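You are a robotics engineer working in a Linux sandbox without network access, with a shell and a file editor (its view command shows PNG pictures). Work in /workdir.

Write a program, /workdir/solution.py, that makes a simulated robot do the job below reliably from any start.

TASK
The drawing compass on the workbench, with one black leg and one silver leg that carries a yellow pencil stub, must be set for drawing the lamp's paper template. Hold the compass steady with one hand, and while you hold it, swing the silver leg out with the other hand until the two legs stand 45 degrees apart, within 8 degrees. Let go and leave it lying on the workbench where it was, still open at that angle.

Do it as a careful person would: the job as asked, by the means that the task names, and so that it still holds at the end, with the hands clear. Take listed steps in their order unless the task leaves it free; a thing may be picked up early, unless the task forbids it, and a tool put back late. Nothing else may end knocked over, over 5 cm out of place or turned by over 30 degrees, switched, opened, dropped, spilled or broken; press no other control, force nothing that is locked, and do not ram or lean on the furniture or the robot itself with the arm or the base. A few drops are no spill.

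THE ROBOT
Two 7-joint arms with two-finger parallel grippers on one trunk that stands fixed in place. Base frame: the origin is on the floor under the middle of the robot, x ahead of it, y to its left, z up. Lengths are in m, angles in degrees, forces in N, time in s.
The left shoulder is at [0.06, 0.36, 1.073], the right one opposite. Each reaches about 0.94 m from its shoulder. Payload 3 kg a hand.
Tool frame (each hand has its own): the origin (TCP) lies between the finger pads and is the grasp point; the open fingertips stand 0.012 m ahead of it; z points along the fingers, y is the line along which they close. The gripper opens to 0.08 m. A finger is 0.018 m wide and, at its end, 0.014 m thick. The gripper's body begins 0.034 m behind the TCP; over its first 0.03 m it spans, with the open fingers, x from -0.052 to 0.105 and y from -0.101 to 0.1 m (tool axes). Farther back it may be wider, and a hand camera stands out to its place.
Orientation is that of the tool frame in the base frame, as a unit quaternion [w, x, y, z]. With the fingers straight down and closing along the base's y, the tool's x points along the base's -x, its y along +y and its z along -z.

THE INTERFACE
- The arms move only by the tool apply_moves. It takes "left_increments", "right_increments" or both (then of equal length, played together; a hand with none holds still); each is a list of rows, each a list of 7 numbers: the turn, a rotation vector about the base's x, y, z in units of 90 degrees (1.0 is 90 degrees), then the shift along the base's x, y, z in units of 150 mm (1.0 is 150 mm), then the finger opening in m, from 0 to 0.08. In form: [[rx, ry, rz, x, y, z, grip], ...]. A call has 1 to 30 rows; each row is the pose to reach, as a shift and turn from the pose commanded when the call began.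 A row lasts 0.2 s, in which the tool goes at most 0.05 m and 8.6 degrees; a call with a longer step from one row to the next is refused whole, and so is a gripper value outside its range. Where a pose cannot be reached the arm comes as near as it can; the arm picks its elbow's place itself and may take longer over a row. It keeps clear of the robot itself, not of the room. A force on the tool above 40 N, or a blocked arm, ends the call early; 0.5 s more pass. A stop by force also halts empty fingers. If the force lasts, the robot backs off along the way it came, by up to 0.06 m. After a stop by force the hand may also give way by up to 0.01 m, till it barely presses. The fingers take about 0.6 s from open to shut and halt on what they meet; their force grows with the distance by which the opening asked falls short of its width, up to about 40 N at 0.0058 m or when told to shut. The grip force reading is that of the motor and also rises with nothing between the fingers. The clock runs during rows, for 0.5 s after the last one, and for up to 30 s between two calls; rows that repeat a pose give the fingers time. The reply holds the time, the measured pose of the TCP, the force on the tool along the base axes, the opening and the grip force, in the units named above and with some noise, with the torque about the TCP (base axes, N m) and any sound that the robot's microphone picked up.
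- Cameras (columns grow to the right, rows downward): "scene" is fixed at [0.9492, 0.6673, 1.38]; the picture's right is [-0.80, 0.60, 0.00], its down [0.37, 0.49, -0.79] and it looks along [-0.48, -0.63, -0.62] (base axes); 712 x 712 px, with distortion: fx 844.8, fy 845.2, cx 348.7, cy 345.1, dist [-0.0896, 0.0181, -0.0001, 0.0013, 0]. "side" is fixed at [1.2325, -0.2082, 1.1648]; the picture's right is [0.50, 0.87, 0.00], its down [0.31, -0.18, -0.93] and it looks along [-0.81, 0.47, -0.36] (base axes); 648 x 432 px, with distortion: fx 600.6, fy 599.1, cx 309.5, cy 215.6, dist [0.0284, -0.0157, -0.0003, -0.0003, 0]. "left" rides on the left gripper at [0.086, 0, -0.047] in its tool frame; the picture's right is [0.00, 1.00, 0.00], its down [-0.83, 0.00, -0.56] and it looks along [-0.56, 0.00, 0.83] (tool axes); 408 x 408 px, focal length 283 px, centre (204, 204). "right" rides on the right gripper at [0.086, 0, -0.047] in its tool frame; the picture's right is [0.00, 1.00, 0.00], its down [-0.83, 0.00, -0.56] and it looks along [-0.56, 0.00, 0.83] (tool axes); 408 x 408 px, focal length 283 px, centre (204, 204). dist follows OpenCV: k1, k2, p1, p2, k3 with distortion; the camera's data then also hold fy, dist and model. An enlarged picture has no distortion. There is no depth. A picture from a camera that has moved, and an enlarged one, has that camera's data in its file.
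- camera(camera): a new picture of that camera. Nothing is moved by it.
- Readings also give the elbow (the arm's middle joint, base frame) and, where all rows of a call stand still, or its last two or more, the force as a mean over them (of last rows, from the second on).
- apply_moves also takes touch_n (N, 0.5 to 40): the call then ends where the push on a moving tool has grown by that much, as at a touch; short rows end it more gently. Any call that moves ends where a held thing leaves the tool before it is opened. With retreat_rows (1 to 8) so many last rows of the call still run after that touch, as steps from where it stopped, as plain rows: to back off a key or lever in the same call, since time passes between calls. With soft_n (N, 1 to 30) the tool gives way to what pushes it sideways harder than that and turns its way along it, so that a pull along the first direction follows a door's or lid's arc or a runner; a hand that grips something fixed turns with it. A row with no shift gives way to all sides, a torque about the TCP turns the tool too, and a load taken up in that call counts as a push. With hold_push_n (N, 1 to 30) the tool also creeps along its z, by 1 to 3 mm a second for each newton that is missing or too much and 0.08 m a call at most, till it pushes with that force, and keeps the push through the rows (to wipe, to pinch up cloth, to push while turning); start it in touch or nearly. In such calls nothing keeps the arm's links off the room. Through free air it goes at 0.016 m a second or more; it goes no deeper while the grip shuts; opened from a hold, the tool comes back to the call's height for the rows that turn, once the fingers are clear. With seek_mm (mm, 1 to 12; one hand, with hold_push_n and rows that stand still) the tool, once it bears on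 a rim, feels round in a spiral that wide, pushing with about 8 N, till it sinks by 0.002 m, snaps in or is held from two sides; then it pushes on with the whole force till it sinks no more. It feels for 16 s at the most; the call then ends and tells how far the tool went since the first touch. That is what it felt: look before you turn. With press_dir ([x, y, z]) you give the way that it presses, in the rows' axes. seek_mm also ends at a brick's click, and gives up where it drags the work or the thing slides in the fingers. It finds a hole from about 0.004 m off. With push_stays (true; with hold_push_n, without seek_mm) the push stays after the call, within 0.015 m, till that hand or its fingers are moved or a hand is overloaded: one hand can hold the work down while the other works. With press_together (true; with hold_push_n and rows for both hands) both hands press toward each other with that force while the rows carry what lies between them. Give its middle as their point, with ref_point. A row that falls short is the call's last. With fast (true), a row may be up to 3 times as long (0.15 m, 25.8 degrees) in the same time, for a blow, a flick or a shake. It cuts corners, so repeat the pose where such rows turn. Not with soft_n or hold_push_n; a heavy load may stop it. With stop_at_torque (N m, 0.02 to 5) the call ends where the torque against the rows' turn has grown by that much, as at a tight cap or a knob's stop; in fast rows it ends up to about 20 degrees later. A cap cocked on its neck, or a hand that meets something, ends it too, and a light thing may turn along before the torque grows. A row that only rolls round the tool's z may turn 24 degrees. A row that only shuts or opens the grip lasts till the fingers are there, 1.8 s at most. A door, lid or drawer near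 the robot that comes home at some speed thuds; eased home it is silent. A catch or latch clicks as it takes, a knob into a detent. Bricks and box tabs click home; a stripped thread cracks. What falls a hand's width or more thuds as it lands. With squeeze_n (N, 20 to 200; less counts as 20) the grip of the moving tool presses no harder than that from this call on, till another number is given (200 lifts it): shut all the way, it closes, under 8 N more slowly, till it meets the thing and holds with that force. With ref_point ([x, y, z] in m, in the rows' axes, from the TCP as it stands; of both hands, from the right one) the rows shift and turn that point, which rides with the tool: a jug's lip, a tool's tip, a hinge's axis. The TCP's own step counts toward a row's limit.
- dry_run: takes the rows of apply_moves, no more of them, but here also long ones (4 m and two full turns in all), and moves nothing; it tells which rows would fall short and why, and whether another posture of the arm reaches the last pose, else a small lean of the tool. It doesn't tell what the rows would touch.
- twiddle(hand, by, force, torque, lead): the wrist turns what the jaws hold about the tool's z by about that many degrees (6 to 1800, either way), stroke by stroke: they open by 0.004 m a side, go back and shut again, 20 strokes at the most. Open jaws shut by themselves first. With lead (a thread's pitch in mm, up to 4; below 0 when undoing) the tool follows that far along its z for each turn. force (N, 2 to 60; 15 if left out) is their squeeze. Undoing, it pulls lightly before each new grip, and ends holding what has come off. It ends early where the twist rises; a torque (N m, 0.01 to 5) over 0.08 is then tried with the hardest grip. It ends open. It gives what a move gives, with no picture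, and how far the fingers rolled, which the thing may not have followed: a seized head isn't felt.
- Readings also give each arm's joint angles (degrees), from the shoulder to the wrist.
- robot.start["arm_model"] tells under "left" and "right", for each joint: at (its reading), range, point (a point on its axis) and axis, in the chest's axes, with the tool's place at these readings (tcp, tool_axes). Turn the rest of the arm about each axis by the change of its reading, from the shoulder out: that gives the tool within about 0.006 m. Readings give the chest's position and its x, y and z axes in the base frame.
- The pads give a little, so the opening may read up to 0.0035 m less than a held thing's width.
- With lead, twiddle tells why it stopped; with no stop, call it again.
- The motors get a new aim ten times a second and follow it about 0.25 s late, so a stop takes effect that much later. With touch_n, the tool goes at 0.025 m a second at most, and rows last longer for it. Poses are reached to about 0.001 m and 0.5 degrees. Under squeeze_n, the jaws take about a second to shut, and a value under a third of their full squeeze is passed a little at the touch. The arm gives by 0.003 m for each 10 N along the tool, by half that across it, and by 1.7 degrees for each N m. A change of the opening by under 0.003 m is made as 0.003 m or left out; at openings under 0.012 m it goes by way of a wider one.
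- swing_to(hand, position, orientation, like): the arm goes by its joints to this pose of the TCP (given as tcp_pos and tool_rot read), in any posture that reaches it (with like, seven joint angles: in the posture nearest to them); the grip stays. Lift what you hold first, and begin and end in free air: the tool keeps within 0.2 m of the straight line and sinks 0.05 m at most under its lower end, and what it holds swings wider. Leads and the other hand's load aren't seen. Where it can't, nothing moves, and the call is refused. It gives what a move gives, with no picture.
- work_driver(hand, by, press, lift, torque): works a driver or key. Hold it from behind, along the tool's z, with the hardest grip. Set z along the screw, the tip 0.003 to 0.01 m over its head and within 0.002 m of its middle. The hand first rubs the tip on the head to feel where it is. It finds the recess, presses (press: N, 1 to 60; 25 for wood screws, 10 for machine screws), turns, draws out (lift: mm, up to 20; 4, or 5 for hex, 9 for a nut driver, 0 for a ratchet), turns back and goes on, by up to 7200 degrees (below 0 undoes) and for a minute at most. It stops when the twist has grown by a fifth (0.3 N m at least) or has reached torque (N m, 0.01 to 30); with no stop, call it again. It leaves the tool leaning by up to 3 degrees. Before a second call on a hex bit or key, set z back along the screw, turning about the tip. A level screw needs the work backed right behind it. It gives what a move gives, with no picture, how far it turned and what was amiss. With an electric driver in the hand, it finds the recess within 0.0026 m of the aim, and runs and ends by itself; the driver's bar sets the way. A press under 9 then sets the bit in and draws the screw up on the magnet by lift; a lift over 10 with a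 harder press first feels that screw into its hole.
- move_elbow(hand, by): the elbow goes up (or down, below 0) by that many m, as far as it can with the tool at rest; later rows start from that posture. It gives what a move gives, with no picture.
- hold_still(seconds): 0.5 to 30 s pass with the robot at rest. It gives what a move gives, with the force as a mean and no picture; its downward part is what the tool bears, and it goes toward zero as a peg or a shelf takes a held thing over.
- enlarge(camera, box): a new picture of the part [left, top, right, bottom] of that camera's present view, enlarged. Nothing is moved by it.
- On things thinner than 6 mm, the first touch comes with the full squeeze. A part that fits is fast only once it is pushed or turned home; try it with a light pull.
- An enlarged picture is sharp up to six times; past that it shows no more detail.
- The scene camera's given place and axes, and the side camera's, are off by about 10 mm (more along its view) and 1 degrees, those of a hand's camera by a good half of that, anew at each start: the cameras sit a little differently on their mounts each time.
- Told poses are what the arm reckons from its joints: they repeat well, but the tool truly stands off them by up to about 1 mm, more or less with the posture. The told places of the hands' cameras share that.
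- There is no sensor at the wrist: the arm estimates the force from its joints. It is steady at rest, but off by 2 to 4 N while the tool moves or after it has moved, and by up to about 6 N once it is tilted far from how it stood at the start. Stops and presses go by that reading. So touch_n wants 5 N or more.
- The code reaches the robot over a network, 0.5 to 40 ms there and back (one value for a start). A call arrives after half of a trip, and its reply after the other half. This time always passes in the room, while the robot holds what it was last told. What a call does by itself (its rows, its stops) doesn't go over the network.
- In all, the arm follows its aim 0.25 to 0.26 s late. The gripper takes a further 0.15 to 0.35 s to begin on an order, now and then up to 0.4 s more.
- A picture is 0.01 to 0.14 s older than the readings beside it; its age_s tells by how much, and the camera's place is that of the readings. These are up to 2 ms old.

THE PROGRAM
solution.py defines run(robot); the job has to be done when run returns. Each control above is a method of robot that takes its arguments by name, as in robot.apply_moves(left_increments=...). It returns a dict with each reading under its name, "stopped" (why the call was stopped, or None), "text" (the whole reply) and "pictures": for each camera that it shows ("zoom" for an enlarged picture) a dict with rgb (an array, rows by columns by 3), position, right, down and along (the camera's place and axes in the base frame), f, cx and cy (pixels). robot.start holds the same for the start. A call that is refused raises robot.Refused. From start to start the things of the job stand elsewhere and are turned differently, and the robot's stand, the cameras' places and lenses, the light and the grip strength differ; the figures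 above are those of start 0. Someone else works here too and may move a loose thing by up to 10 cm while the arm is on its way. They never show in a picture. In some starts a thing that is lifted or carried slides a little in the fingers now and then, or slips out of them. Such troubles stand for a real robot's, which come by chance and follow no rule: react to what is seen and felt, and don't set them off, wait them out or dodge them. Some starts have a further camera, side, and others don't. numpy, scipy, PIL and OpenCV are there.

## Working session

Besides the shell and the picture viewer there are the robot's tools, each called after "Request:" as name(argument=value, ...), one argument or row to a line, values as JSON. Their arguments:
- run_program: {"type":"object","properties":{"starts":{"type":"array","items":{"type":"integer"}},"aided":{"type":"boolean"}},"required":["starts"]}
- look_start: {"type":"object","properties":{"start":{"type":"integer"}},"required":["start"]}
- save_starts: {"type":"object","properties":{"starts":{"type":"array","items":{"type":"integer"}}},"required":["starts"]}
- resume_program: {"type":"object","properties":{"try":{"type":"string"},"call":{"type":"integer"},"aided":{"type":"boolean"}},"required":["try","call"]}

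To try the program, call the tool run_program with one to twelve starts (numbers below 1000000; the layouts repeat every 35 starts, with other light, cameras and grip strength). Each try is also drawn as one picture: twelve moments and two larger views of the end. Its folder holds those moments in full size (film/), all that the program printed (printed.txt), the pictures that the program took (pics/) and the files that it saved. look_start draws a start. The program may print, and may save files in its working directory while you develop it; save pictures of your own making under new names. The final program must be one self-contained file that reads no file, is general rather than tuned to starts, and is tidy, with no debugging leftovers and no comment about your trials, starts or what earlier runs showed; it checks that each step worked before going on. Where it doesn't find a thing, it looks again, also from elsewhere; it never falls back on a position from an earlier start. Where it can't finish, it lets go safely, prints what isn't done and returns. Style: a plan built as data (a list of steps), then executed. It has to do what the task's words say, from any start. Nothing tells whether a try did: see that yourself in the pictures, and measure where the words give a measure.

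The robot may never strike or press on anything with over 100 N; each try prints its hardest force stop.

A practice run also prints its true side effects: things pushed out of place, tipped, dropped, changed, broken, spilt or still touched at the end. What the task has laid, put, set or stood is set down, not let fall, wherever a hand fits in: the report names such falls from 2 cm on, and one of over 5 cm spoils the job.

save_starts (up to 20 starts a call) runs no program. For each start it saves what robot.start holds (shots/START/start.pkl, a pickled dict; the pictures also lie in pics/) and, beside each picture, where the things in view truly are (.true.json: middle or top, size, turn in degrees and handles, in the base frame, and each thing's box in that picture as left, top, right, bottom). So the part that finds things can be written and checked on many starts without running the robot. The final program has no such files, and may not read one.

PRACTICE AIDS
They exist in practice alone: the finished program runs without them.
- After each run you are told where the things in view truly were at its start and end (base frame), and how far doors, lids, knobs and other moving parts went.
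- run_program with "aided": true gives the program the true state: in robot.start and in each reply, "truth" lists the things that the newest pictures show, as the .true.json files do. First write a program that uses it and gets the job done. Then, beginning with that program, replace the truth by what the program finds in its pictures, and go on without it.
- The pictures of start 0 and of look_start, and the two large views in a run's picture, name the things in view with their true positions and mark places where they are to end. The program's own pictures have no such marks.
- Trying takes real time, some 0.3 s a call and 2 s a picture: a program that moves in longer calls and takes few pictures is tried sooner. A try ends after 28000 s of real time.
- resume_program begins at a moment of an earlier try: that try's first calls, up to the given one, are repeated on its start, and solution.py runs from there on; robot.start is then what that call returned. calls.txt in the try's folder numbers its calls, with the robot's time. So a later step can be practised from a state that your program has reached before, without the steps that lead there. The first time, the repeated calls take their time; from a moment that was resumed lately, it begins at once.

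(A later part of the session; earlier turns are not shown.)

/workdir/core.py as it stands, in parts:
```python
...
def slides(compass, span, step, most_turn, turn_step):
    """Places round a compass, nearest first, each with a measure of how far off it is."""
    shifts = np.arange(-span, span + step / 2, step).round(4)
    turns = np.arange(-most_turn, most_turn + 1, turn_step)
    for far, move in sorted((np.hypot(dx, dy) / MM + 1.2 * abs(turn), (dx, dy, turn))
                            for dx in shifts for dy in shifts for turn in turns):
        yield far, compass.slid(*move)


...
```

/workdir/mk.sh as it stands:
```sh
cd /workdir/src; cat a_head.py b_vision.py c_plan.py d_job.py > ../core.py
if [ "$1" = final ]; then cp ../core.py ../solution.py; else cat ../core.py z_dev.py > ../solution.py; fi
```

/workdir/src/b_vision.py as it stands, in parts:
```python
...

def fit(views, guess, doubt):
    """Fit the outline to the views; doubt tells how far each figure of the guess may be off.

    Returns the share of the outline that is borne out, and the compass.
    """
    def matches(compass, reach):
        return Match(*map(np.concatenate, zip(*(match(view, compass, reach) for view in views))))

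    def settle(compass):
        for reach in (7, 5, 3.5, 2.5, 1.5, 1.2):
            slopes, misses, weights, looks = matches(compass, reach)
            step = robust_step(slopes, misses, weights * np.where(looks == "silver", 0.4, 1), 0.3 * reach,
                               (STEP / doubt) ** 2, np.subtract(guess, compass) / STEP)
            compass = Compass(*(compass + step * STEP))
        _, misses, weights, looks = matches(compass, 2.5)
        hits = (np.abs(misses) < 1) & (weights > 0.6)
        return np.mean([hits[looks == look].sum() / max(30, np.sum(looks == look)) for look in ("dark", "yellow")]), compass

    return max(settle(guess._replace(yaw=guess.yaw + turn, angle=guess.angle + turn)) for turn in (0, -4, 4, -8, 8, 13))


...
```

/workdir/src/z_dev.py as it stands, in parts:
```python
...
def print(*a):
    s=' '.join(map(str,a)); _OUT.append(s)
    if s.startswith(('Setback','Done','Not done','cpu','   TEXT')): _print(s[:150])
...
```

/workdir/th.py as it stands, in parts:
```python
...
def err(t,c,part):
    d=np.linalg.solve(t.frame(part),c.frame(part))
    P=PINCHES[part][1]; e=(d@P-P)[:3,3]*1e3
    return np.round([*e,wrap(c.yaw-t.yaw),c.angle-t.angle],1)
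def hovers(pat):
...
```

```bash
cd /workdir && cp -r src src_018 && python - <<'E'
import re
s=open('src/b_vision.py').read()
s=s.replace('''def fit(views, guess, doubt):
    """Fit the outline to the views; doubt tells how far each figure of the guess may be off.

    Returns the share of the outline that is borne out, and the compass.
    """''','''def fit(views, guess, doubt, turns=(0,)):
    """Fit the outline to the views; doubt tells how far each figure of the guess may be off.

    The black leg is tried at each of the turns, as it may be mistaken for its shadow.
    Returns the share of the outline that is borne out, and the compass.
    """''')
s=s.replace("for turn in (0, -4, 4, -8, 8, 13))","for turn in turns)")
open('src/b_vision.py','w').write(s)
E
sh mk.sh; cat > th2.py <<'E'
import sys
from th import *
import pickle
R=[]
for d in hovers(sys.argv[1]):
    t=d['truth']; row=[]; g=d['guess']._replace(z=0.7803); rr=[]
    for doubt,turns in (([0.01,0.01,0.0001,5,2],(0,-4,4,-8,8,13)),([0.01,0.01,0.0001,5,2],(0,)),([0.01,0.01,0.0001,5,0.3],(0,)),([0.01,0.01,0.0001,5,0.05],(0,))):
        s,c=fit([d['view']],g,np.array(doubt),turns); e=err(t,c,d['part']); rr.append([s,*e]); row.append('%.2f %-24s'%(s,' '.join('%4.1f'%x for x in e)))
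    R.append(rr)
    print('%-12s %-1s %-4s'%(d['run'],d['hand'][0],d['part']),'g',' '.join('%4.1f'%x for x in err(t,d['guess'],d['part'])),'|','|'.join(row),flush=True)
R=np.array(R); print(np.abs(R).mean(0).round(2)); print(np.abs(R).max(0).round(2))
E
timeout 560 python th2.py '01[678]_*'
```

```text
016_start108 r leg  g  1.4 -2.0  6.9 -0.0  0.0 | 0.73 -4.1  0.8  0.3  0.2 -0.5|0.73 -4.1  0.8  0.3  0.2 -0.5|0.72 -2.6  0.6  0.3  0.2 -0.2|0.77 -0.1  0.7  0.3  0.3  0.0
016_start108 r leg  g  0.9 -2.9  5.6 -0.4 -0.0 | 0.82  0.4 -0.1  0.3 -0.2 -0.7|0.82  0.5 -0.1  0.3 -0.2 -0.7|0.79  1.0 -0.5  0.3 -0.1 -0.4|0.70  1.4 -1.0  0.3 -0.2 -0.0
016_start108 r leg  g -2.1 -0.0  1.6  0.4  0.1 | 0.87 -0.9  0.8  0.3  0.6 -0.2|0.87 -0.9  0.8  0.3  0.6 -0.2|0.87 -0.9  0.7  0.3  0.6 -0.1|0.87 -0.8  0.4  0.3  0.7  0.1
016_start108 l body g -1.1 -0.6  0.0  0.4 -0.2 | 0.51  1.9  0.5  0.3  1.5  0.6|0.51  1.9  0.5  0.3  1.5  0.6|0.44  1.8  0.5  0.3  1.4 -0.1|0.44  1.8  0.5  0.3  1.4 -0.2
016_start143 r leg  g  2.2 -0.1  0.0 -0.6  0.2 | 0.78  2.4  1.1  0.3 -0.5 -0.6|0.78  2.3  1.1  0.3 -0.5 -0.5|0.61  2.3  0.3  0.3 -0.4 -0.1|0.57  2.3  0.1  0.3 -0.3  0.2
016_start143 r leg  g  2.3  0.9 -2.0 -0.4  0.1 | 0.72  4.7  0.5  0.3 -1.9 -1.7|0.71  4.0  0.5  0.3 -0.3 -0.7|0.66  4.0  0.2  0.3 -0.1 -0.3|0.64  5.1 -0.0  0.3  0.0  0.1
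016_start143 l body g  2.0 -0.4 -0.5 -0.4 -0.5 | 0.49 -0.7  0.8  0.3  0.3  0.4|0.49 -0.7  0.8  0.3  0.3  0.4|0.42 -0.7  0.9  0.3 -0.0 -0.4|0.39 -0.7  0.9  0.3 -0.0 -0.5
016_start35  l leg  g -0.7  1.6  3.9 -0.7 -0.3 | 0.87 -0.4  0.1  0.3 -0.7 -0.1|0.87 -0.4  0.1  0.3 -0.7 -0.1|0.87 -0.5  0.2  0.3 -0.7 -0.2|0.87 -0.6  0.3  0.3 -0.7 -0.3
016_start35  r body g  0.7  0.2  0.8 -0.7 -0.2 | 0.71  0.7  0.7  0.3 -0.5 -0.1|0.71  0.7  0.7  0.3 -0.5 -0.1|0.71  0.7  0.7  0.3 -0.5 -0.2|0.71  0.7  0.7  0.3 -0.5 -0.2
016_start36  l body g  0.6  1.4  2.8  0.5  0.2 | 0.48  0.5 -0.3  0.3  1.1  0.2|0.48  0.5 -0.3  0.3  1.1  0.2|0.48  0.5 -0.3  0.3  1.1  0.2|0.48  0.5 -0.3  0.3  1.1  0.2
016_start36  r leg  g -1.9  0.9  0.9  0.5  0.3 | 0.95  3.1  1.7  0.3 -0.2 -0.2|0.95  3.1  1.7  0.3 -0.2 -0.2|0.94  3.3  1.5  0.3 -0.1 -0.0|0.89  3.4  1.0  0.3 -0.1  0.3
016_start37  l body g  0.3  1.1  1.3  0.1  0.2 | 0.51 -2.4 -0.0  0.3  1.1  0.7|0.50 -2.4 -0.0  0.3  1.1  0.7|0.48 -2.5 -0.0  0.3  1.0  0.2|0.48 -2.5 -0.0  0.3  1.0  0.2
016_start37  r leg  g -1.4 -1.3  0.1  0.1  0.7 | 0.96  1.6 -1.6  0.3 -0.3 -0.0|0.96  1.6 -1.5  0.3 -0.3 -0.0|0.94  1.7 -1.8  0.3 -0.2  0.2|0.86  1.6 -2.6  0.3 -0.3  0.7
016_start38  r leg  g  3.7 -3.4  1.9  0.5 -0.0 | 0.79  8.3 -0.0  0.3  0.7 -0.8|0.77  8.4 -0.2  0.3  0.7 -0.7|0.68  8.9 -0.7  0.3  0.9 -0.2|0.64  9.3 -0.8  0.3  1.0 -0.1
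016_start38  r leg  g  1.8 -3.0 -2.3  0.6  0.1 | 0.61  7.1 -0.8  0.3 -0.9 -1.8|0.60  6.7 -0.4  0.3  0.4 -1.1|0.53  7.0 -1.6  0.3  0.4 -0.3|0.40 13.3 -1.0  0.3  1.1  0.1
016_start38  l body g  4.6 -0.6 -1.1 -0.4 -0.7 | 0.46  0.8  0.8  0.3  0.5  0.5|0.46  0.8  0.8  0.3  0.5  0.5|0.40  0.8  1.0  0.3 -0.2 -0.5|0.39  0.8  1.0  0.3 -0.4 -0.7
016_start39  r leg  g -0.5 -2.0  0.2 -0.0  0.1 | 0.98  2.6 -0.7  0.3 -0.3 -0.3|0.98  2.6 -0.7  0.3 -0.3 -0.3|0.98  2.7 -0.8  0.3 -0.3 -0.2|0.96  3.1 -1.1  0.3 -0.2  0.1
016_start39  l body g -0.8 -1.4  0.6 -0.2  0.1 | 0.48 -0.9  1.4  0.3  0.5  0.1|0.48 -0.9  1.4  0.3  0.5  0.1|0.46 -0.9  1.4  0.3  0.5  0.1|0.46 -0.9  1.4  0.3  0.5  0.1
016_start39  r leg  g -1.7 -0.3  0.2 -0.2  0.2 | 0.93 -2.7 -0.5  0.3 -0.8  0.2|0.93 -2.7 -0.5  0.3 -0.8  0.2|0.93 -2.7 -0.5  0.3 -0.8  0.2|0.93 -2.7 -0.5  0.3 -0.8  0.2
016_start40  l body g  4.1  1.1  3.3 -0.2  0.1 | 0.47  0.7 -0.9  0.3  0.1  0.1|0.47  0.7 -0.9  0.3  0.1  0.1|0.47  0.7 -0.9  0.3  0.1  0.1|0.47  0.7 -0.9  0.3  0.1  0.1
016_start40  r leg  g -3.3 -0.7  0.1  0.1  0.2 | 0.90  1.5  0.8  0.3  0.1 -0.0|0.90  1.5  0.8  0.3  0.1 -0.0|0.90  1.6  0.8  0.3  0.1  0.1|0.86  1.6  0.6  0.3  0.2  0.1
016_start41  l leg  g -4.7 -0.5 -1.9 -0.2 -0.7 | 0.85 -0.0  0.5  0.3 -0.6 -0.7|0.85 -0.0  0.5  0.3 -0.6 -0.7|0.85 -0.0  0.5  0.3 -0.5 -0.7|0.85 -0.0  0.5  0.3 -0.5 -0.7
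016_start41  r body g  0.4  0.1  0.4 -1.2 -0.7 | 0.46 -1.9 -0.3  0.3 -0.8 -0.2|0.46 -1.9 -0.3  0.3 -0.8 -0.2|0.45 -2.0 -0.3  0.3 -0.9 -0.6|0.47 -2.0 -0.3  0.3 -0.9 -0.7
016_start42  l body g -1.0 -0.2  0.3 -0.2 -0.1 | 0.61  0.9 -1.1  0.3 -0.3 -0.6|0.61  0.9 -1.1  0.3 -0.3 -0.6|0.56  1.0 -1.1  0.3 -0.3 -0.2|0.56  1.0 -1.1  0.3 -0.3 -0.1
016_start42  r leg  g -0.2  2.4  0.1  0.8 -0.6 | 0.85 -0.0  1.4  0.3  1.4  0.0|0.85 -0.0  1.4  0.3  1.4  0.0|0.78 -0.4  1.9  0.3  1.4 -0.3|0.75 -0.9  2.4  0.3  1.5 -0.6
016_start43  l leg  g  0.5  0.9  0.3  0.4  0.1 | 0.93  1.1 -1.9  0.3 -0.1  0.0|0.93  1.1 -1.9  0.3 -0.1  0.0|0.93  1.1 -1.9  0.3 -0.1  0.0|0.94  1.2 -1.9  0.3 -0.1  0.1
016_start43  r body g  0.6  0.4  0.2  0.3  0.1 | 0.72 -0.8  1.2  0.3  0.1 -0.3|0.72 -0.8  1.2  0.3  0.1 -0.3|0.71 -0.7  1.2  0.3  0.2 -0.0|0.71 -0.7  1.2  0.3  0.2  0.1
016_start43  l leg  g -1.8  0.2  0.6  0.3 -0.3 | 0.64  2.8  1.2  0.3  1.1 -0.3|0.64  2.8  1.2  0.3  1.1 -0.3|0.64  2.8  1.2  0.3  1.1 -0.3|0.64  2.8  1.2  0.3  1.1 -0.3
016_start73  r leg  g -1.8  0.8  2.1 -0.3  0.2 | 0.70 -2.5  0.9  0.3 -0.2 -0.6|0.69 -2.3  0.9  0.3 -0.1 -0.6|0.59 -2.3 -0.1  0.3 -0.1 -0.1|0.48 -2.2 -0.6  0.3 -0.1  0.2
016_start73  r leg  g -1.2  0.2  1.7 -0.4  0.1 | 0.88  0.7 -0.7  0.3 -0.3 -0.4|0.88  0.7 -0.7  0.3 -0.3 -0.4|0.85  0.7 -0.9  0.3 -0.2 -0.2|0.86  0.8 -1.3  0.3 -0.1  0.1
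016_start73  l body g -0.7  0.3  0.3 -0.4 -0.4 | 0.54 -0.1  2.0  0.3  1.2  0.3|0.54 -0.1  2.0  0.3  1.2  0.3|0.47 -0.2  2.1  0.3  0.9 -0.3|0.49 -0.2  2.2  0.3  0.7 -0.4
017_start44  l body g  0.2  0.5  2.2  2.2  1.7 | 0.41  0.7  0.3  0.3  1.2  0.5|0.41  0.7  0.3  0.3  1.2  0.5|0.38  0.7  0.3  0.3  1.2  1.6|0.38  0.7  0.3  0.3  1.2  1.7
017_start44  r leg  g -0.5  0.1  0.2  0.2  0.2 | 0.94 -1.5  0.4  0.3  1.1 -0.0|0.94 -1.5  0.4  0.3  1.1 -0.0|0.94 -1.4  0.3  0.3  1.1  0.1|0.94 -1.3  0.2  0.3  1.1  0.2
017_start45  l body g  0.6 -0.1  0.9  0.4  0.5 | 0.73  0.2 -0.1  0.3  0.3  0.4|0.73  0.2 -0.1  0.3  0.3  0.4|0.74  0.2 -0.1  0.3  0.3  0.5|0.74  0.2 -0.1  0.3  0.3  0.5
017_start45  r leg  g -3.1 -2.3  0.1 -0.6  0.4 | 0.94 -0.5 -0.5  0.3  1.0  0.2|0.93 -0.5 -0.5  0.3  1.0  0.2|0.92 -0.5 -0.6  0.3  1.0  0.3|0.92 -0.4 -0.7  0.3  1.0  0.3
017_start46  l leg  g -0.6  1.1 -0.8 -0.2 -0.3 | 0.65  1.2  1.6  0.3  0.1 -0.8|0.65  1.2  1.6  0.3  0.1 -0.8|0.67  1.3  1.3  0.3  0.2 -0.5|0.72  1.3  1.0  0.3  0.1 -0.4
017_start46  r body g  1.7  1.3  0.6 -1.2 -0.9 | 0.53  1.4  2.0  0.3 -0.8 -0.2|0.53  1.4  2.0  0.3 -0.8 -0.2|0.51  1.3  2.0  0.3 -0.8 -0.7|0.54  1.4  2.0  0.3 -0.8 -0.9
017_start47  l body g -0.3 -0.9  1.6 -0.4  0.4 | 0.56  1.3 -0.0  0.3 -0.6  0.3|0.56  1.3 -0.0  0.3 -0.6  0.3|0.57  1.4  0.0  0.3 -0.6  0.3|0.57  1.4  0.0  0.3 -0.6  0.4
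017_start47  r leg  g -3.1 -1.0  1.1 -0.4  0.2 | 0.80  2.4  0.9  0.3  0.3 -0.2|0.80  2.4  0.9  0.3  0.3 -0.2|0.87  2.4  0.5  0.3  0.3  0.1|0.85  2.5  0.2  0.3  0.3  0.2
017_start47  r leg  g -1.1  0.2  2.2  0.4  0.0 | 0.97  1.5  1.7  0.3  0.3 -0.5|0.97  1.5  1.7  0.3  0.3 -0.5|0.95  1.8  1.6  0.3  0.3 -0.2|0.93  2.1  1.5  0.3  0.4  0.0
017_start48  r leg  g -2.1 -1.0  1.6  0.1 -0.1 | 0.86  0.0 -0.5  0.3  0.1 -0.3|0.86  0.0 -0.5  0.3  0.1 -0.3|0.85  0.0 -0.6  0.3  0.1 -0.2|0.83  0.0 -0.8  0.3  0.1 -0.1
017_start48  l body g -0.3 -1.0  0.1  0.1 -0.3 | 0.53 -1.2 -2.2  0.3 -0.1 -1.1|0.53 -1.2 -2.2  0.3 -0.1 -1.1|0.49 -1.2 -2.2  0.3 -0.1 -0.4|0.51 -1.2 -2.2  0.3 -0.1 -0.3
017_start49  l leg  g  0.6 -0.1 -0.0  0.4 -0.2 | 0.87  2.2  0.5  0.3  0.5 -0.6|0.86  2.1  0.5  0.3  0.5 -0.6|0.89  2.2  0.2  0.3  0.5 -0.4|0.87  2.3 -0.1  0.3  0.5 -0.2
017_start49  r body g  2.0  0.5  0.1 -0.6 -0.5 | 0.56  0.5  1.2  0.3 -0.3 -0.2|0.56  0.5  1.2  0.3 -0.3 -0.2|0.51  0.5  1.2  0.3 -0.4 -0.4|0.50  0.4  1.2  0.3 -0.4 -0.5
017_start50  r body g  1.6  2.8  1.4 -0.5  0.1 | 0.51  0.4  1.5  0.3 -0.4  0.1|0.51  0.4  1.5  0.3 -0.4  0.1|0.51  0.4  1.5  0.3 -0.4  0.1|0.51  0.4  1.5  0.3 -0.4  0.1
017_start50  l leg  g -0.9 -1.9  0.7 -0.4  0.1 | 0.59 -0.6  0.3  0.3 -6.0 -5.5|0.58 -0.6  1.1  0.3  0.5 -0.9|0.56 -0.4 -0.0  0.3  0.8 -0.1|0.48 -0.3 -0.5  0.3  0.8  0.1
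017_start50  r body g  2.2  2.2  1.4 -0.3 -0.4 | 0.89 -0.1  1.2  0.3 -0.2  0.1|0.89 -0.1  1.2  0.3 -0.2  0.1|0.90 -0.5  1.2  0.3 -0.3 -0.2|0.90 -0.7  1.3  0.3 -0.3 -0.4
017_start50  l leg  g -1.1 -2.1  0.5 -0.2  0.1 | 0.73  0.4  0.9  0.3  0.5  0.3|0.73  0.4  0.9  0.3  0.5  0.3|0.73  0.3  0.9  0.3  0.4  0.1|0.73  0.3  1.0  0.3  0.3  0.1
017_start51  l body g -0.2 -0.9  2.9 -0.4  0.5 | 0.48 -1.1 -0.0  0.3 -0.2  0.5|0.48 -1.1 -0.0  0.3 -0.2  0.5|0.48 -1.1 -0.0  0.3 -0.2  0.5|0.48 -1.1 -0.0  0.3 -0.2  0.5
017_start51  r leg  g -1.6 -1.2  0.2 -0.4  0.5 | 0.91  0.5 -1.1  0.3 -0.4  0.2|0.91  0.5 -1.1  0.3 -0.4  0.2|0.91  0.6 -1.3  0.3 -0.4  0.3|0.88  0.6 -1.5  0.3 -0.3  0.4
017_start52  r body g  0.4 -0.4 -1.9 -0.4 -0.8 | 0.57 -1.1  1.6  0.3  0.0 -0.1|0.57 -1.1  1.6  0.3  0.0 -0.1|0.56 -1.2  1.6  0.3 -0.1 -0.6|0.47 -1.2  1.6  0.3 -0.1 -0.8
017_start52  l leg  g -0.9 -1.2 -0.2 -0.4  0.0 | 0.68  0.1 -0.5  0.3  0.7 -0.5|0.68  0.2 -0.5  0.3  0.7 -0.5|0.68  0.2 -0.8  0.3  0.9 -0.2|0.63  0.5 -1.1  0.3  0.9  0.0
017_start53  r body g  2.2 -1.3  0.5  0.1  0.1 | 0.72 -1.5  0.4  0.3  0.2 -0.0|0.72 -1.5  0.4  0.3  0.2 -0.0|0.69 -1.5  0.4  0.3  0.2  0.1|0.69 -1.5  0.4  0.3  0.2  0.1
017_start53  l leg  g -1.5  1.1 -0.7  0.1 -0.2 | 0.71  1.4 -1.8  0.3 -0.3 -0.4|0.71  1.4 -1.8  0.3 -0.3 -0.4|0.70  1.4 -1.9  0.3 -0.3 -0.3|0.70  1.4 -1.9  0.3 -0.3 -0.2
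017_start54  l body g  2.3 -1.5  1.8  1.2  1.9 | 0.53  1.6 -0.9  0.3  0.1  0.8|0.53  1.6 -0.9  0.3  0.1  0.8|0.47  1.7 -0.9  0.3  0.1  1.7|0.46  1.7 -0.9  0.3  0.2  1.9
017_start54  r leg  g -1.4 -1.8  0.3  0.2  0.7 | 0.94  0.1  0.5  0.3  0.2  0.3|0.94  0.1  0.5  0.3  0.2  0.3|0.94  0.1  0.3  0.3  0.3  0.4|0.91  0.2 -0.1  0.3  0.2  0.7
017_start55  r leg  g  1.4  3.1 -0.9  0.0 -0.0 | 0.82  2.2  2.6  0.3 -0.0 -0.4|0.82  2.2  2.6  0.3 -0.0 -0.4|0.81  2.2  2.4  0.3 -0.0 -0.3|0.75  2.4  2.2  0.3  0.0 -0.0
017_start55  l body g  3.5 -0.3  0.0 -1.0 -0.3 | 0.50  0.1  0.3  0.3  0.9  0.1|0.50  0.1  0.3  0.3  0.9  0.1|0.53  0.1  0.3  0.3  0.9 -0.3|0.53  0.1  0.3  0.3  0.9 -0.3
018_start56  l body g  1.9  0.1  0.7 -0.2  0.0 | 0.55  1.0 -1.8  0.3 -0.7 -0.8|0.55  1.0 -1.8  0.3 -0.7 -0.8|0.53  1.1 -1.8  0.3 -0.6 -0.2|0.51  1.1 -1.8  0.3 -0.6 -0.0
018_start56  r leg  g -2.4  1.6  0.6 -0.2 -0.9 | 0.94  0.3  0.3  0.3 -0.0 -0.2|0.94  0.3  0.3  0.3 -0.0 -0.2|0.91 -0.0  0.6  0.3 -0.1 -0.4|0.74 -0.3  1.4  0.3  0.0 -0.9
018_start57  l body g  0.8  1.4  2.8  0.2  0.2 | 0.59 -0.5  0.7  0.3  0.3  0.6|0.59 -0.5  0.7  0.3  0.3  0.6|0.53 -0.5  0.7  0.3  0.3  0.3|0.53 -0.5  0.7  0.3  0.3  0.2
018_start57  r leg  g -0.9 -0.8 -0.0  0.3  0.7 | 0.91 -0.9  0.2  0.3  0.6  0.3|0.91 -0.9  0.2  0.3  0.6  0.3|0.89 -0.9  0.2  0.3  0.7  0.4|0.88 -0.9 -0.2  0.3  0.6  0.7
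018_start58  r body g -0.6  0.5  1.9  0.3 -0.0 | 0.70 -0.5 -0.7  0.3  0.1 -0.0|0.70 -0.5 -0.7  0.3  0.1 -0.0|0.70 -0.5 -0.7  0.3  0.1 -0.0|0.70 -0.5 -0.7  0.3  0.1 -0.0
018_start58  l leg  g -1.4  0.7  0.8  0.3 -0.1 | 0.76 -1.1  2.7  0.3  1.0 -0.2|0.76 -1.1  2.7  0.3  1.0 -0.2|0.76 -1.1  2.6  0.3  1.0 -0.1|0.76 -1.1  2.6  0.3  1.1 -0.1
018_start59  l body g -0.3 -1.1  2.6  1.2  2.0 | 0.48  0.7 -0.4  0.3  0.1  0.6|0.48  0.7 -0.4  0.3  0.1  0.6|0.47  0.8 -0.4  0.3  0.2  1.8|0.48  0.8 -0.4  0.3  0.2  2.0
018_start59  r leg  g -0.8 -0.4  1.0  0.2  0.6 | 0.93 -0.8 -1.4  0.3 -0.2  0.3|0.93 -0.8 -1.4  0.3 -0.2  0.3|0.93 -0.8 -1.5  0.3 -0.2  0.4|0.92 -0.7 -1.8  0.3 -0.2  0.6
018_start60  l leg  g -2.2 -1.6  3.8  0.1  0.1 | 0.69  1.2  2.4  0.3 -0.3 -0.6|0.69  1.2  2.4  0.3 -0.3 -0.5|0.63  1.3  1.7  0.3 -0.2 -0.1|0.57  1.3  1.4  0.3 -0.1  0.1
018_start60  r body g  1.9 -0.0  0.1 -0.9 -0.7 | 0.53  0.7  0.7  0.3 -0.5 -0.2|0.53  0.7  0.7  0.3 -0.5 -0.2|0.53  0.6  0.7  0.3 -0.5 -0.6|0.52  0.6  0.7  0.3 -0.5 -0.7
018_start61  r body g  2.6  0.2  0.1  1.3  0.2 | 0.63  2.1 -0.3  0.3  0.9  0.0|0.63  2.1 -0.3  0.3  0.9  0.0|0.63  2.2 -0.3  0.3  0.9  0.1|0.63  2.2 -0.3  0.3  0.9  0.2
018_start61  l leg  g -1.7 -0.6  1.0  0.3  0.1 | 0.59  1.1  0.4  0.3  1.4 -0.5|0.59  1.6  0.5  0.3  1.3 -0.5|0.65  1.8 -0.3  0.3  1.4 -0.0|0.65  1.9 -0.4  0.3  1.5  0.1
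018_start62  l leg  g -0.7  1.2 -0.0 -0.8 -0.7 | 0.72  3.3  1.8  0.3  0.3 -1.0|0.71  3.3  1.8  0.3  0.3 -1.0|0.68  3.5  1.6  0.3  0.3 -0.9|0.71  3.6  1.5  0.3  0.5 -0.7
018_start62  r body g  2.2 -0.1 -0.3 -0.8 -0.8 | 0.52  1.8  1.2  0.3 -0.5 -0.3|0.52  1.8  1.2  0.3 -0.5 -0.3|0.51  1.7  1.2  0.3 -0.5 -0.7|0.51  1.7  1.2  0.3 -0.5 -0.8
018_start63  l body g  0.3  1.6 -0.6  0.2  0.3 | 0.61  0.3  0.3  0.3  0.2  0.4|0.61  0.3  0.3  0.3  0.2  0.4|0.61  0.2  0.3  0.3  0.2  0.3|0.60  0.2  0.3  0.3  0.2  0.3
018_start63  r leg  g -0.9 -0.8  0.4  0.2  0.5 | 0.86 -0.5 -0.1  0.3  0.9  0.5|0.86 -0.5 -0.1  0.3  0.9  0.5|0.86 -0.6 -0.1  0.3  0.9  0.5|0.86 -0.6 -0.0  0.3  0.9  0.5
018_start64  l body g  0.3 -0.1  1.8 -0.0  0.1 | 0.46  1.7  1.1  0.3 -0.1 -0.6|0.46  1.7  1.1  0.3 -0.1 -0.6|0.40  1.7  1.1  0.3 -0.1 -0.0|0.40  1.7  1.1  0.3 -0.1  0.1
018_start64  r leg  g -2.9  1.7  0.1 -0.1 -1.1 | 0.92 -1.1 -0.0  0.3 -0.1 -0.2|0.92 -1.1 -0.0  0.3 -0.1 -0.2|0.91 -1.5  0.3  0.3 -0.3 -0.6|0.71 -1.8  1.2  0.3 -0.1 -1.1
018_start65  r body g -1.8 -2.8  1.0 -0.1  0.2 | 0.68 -0.6 -0.6  0.3  0.1  0.0|0.68 -0.6 -0.6  0.3  0.1  0.0|0.68 -0.6 -0.6  0.3  0.1  0.2|0.67 -0.6 -0.6  0.3  0.2  0.2
018_start65  l leg  g -0.4 -0.6  0.5 -0.1  0.1 | 0.71 -0.1  1.7  0.3  0.0 -0.3|0.71 -0.1  1.7  0.3  0.0 -0.3|0.71 -0.2  1.4  0.3 -0.1 -0.1|0.66 -0.2  1.1  0.3 -0.2  0.0
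018_start66  r body g  4.0 -1.7  1.3  0.4  0.3 | 0.81  0.1  1.2  0.3  0.5 -0.0|0.81  0.1  1.2  0.3  0.5 -0.0|0.82  0.2  1.2  0.3  0.5  0.3|0.83  0.2  1.2  0.3  0.5  0.3
018_start66  l leg  g  0.1  0.7 -0.1  0.4 -0.1 | 0.77  1.5  1.3  0.3  1.2 -0.5|0.77  1.5  1.3  0.3  1.2 -0.5|0.76  1.6  1.1  0.3  1.3 -0.3|0.75  1.8  0.9  0.3  1.3 -0.1
018_start67  r leg  g  2.8 -2.0  0.5 -0.3  0.1 | 0.85  2.8  0.2  0.3 -0.1 -0.3|0.84  2.8  0.2  0.3 -0.1 -0.3|0.86  3.0  0.1  0.3 -0.1 -0.2|0.86  3.1 -0.2  0.3 -0.1  0.0
018_start67  l body g  3.2 -0.8  0.3 -0.3 -0.3 | 0.69 -1.9 -0.3  0.3  0.3  0.1|0.69 -1.9 -0.3  0.3  0.3  0.1|0.61 -1.9 -0.3  0.3  0.2 -0.2|0.61 -1.9 -0.3  0.3  0.2 -0.3
[[0.71 1.36 0.9  0.3  0.56 0.44]
 [0.71 1.35 0.9  0.3  0.47 0.36]
 [0.69 1.39 0.88 0.3  0.47 0.32]
 [0.67 1.5  0.92 0.3  0.48 0.35]]
[[ 0.98  8.3   2.7   0.3   6.    5.5 ]
 [ 0.98  8.4   2.7   0.3   1.5   1.1 ]
 [ 0.98  8.9   2.6   0.3   1.4   1.8 ]
 [ 0.96 13.3   2.6   0.3   1.5   2.  ]]
```

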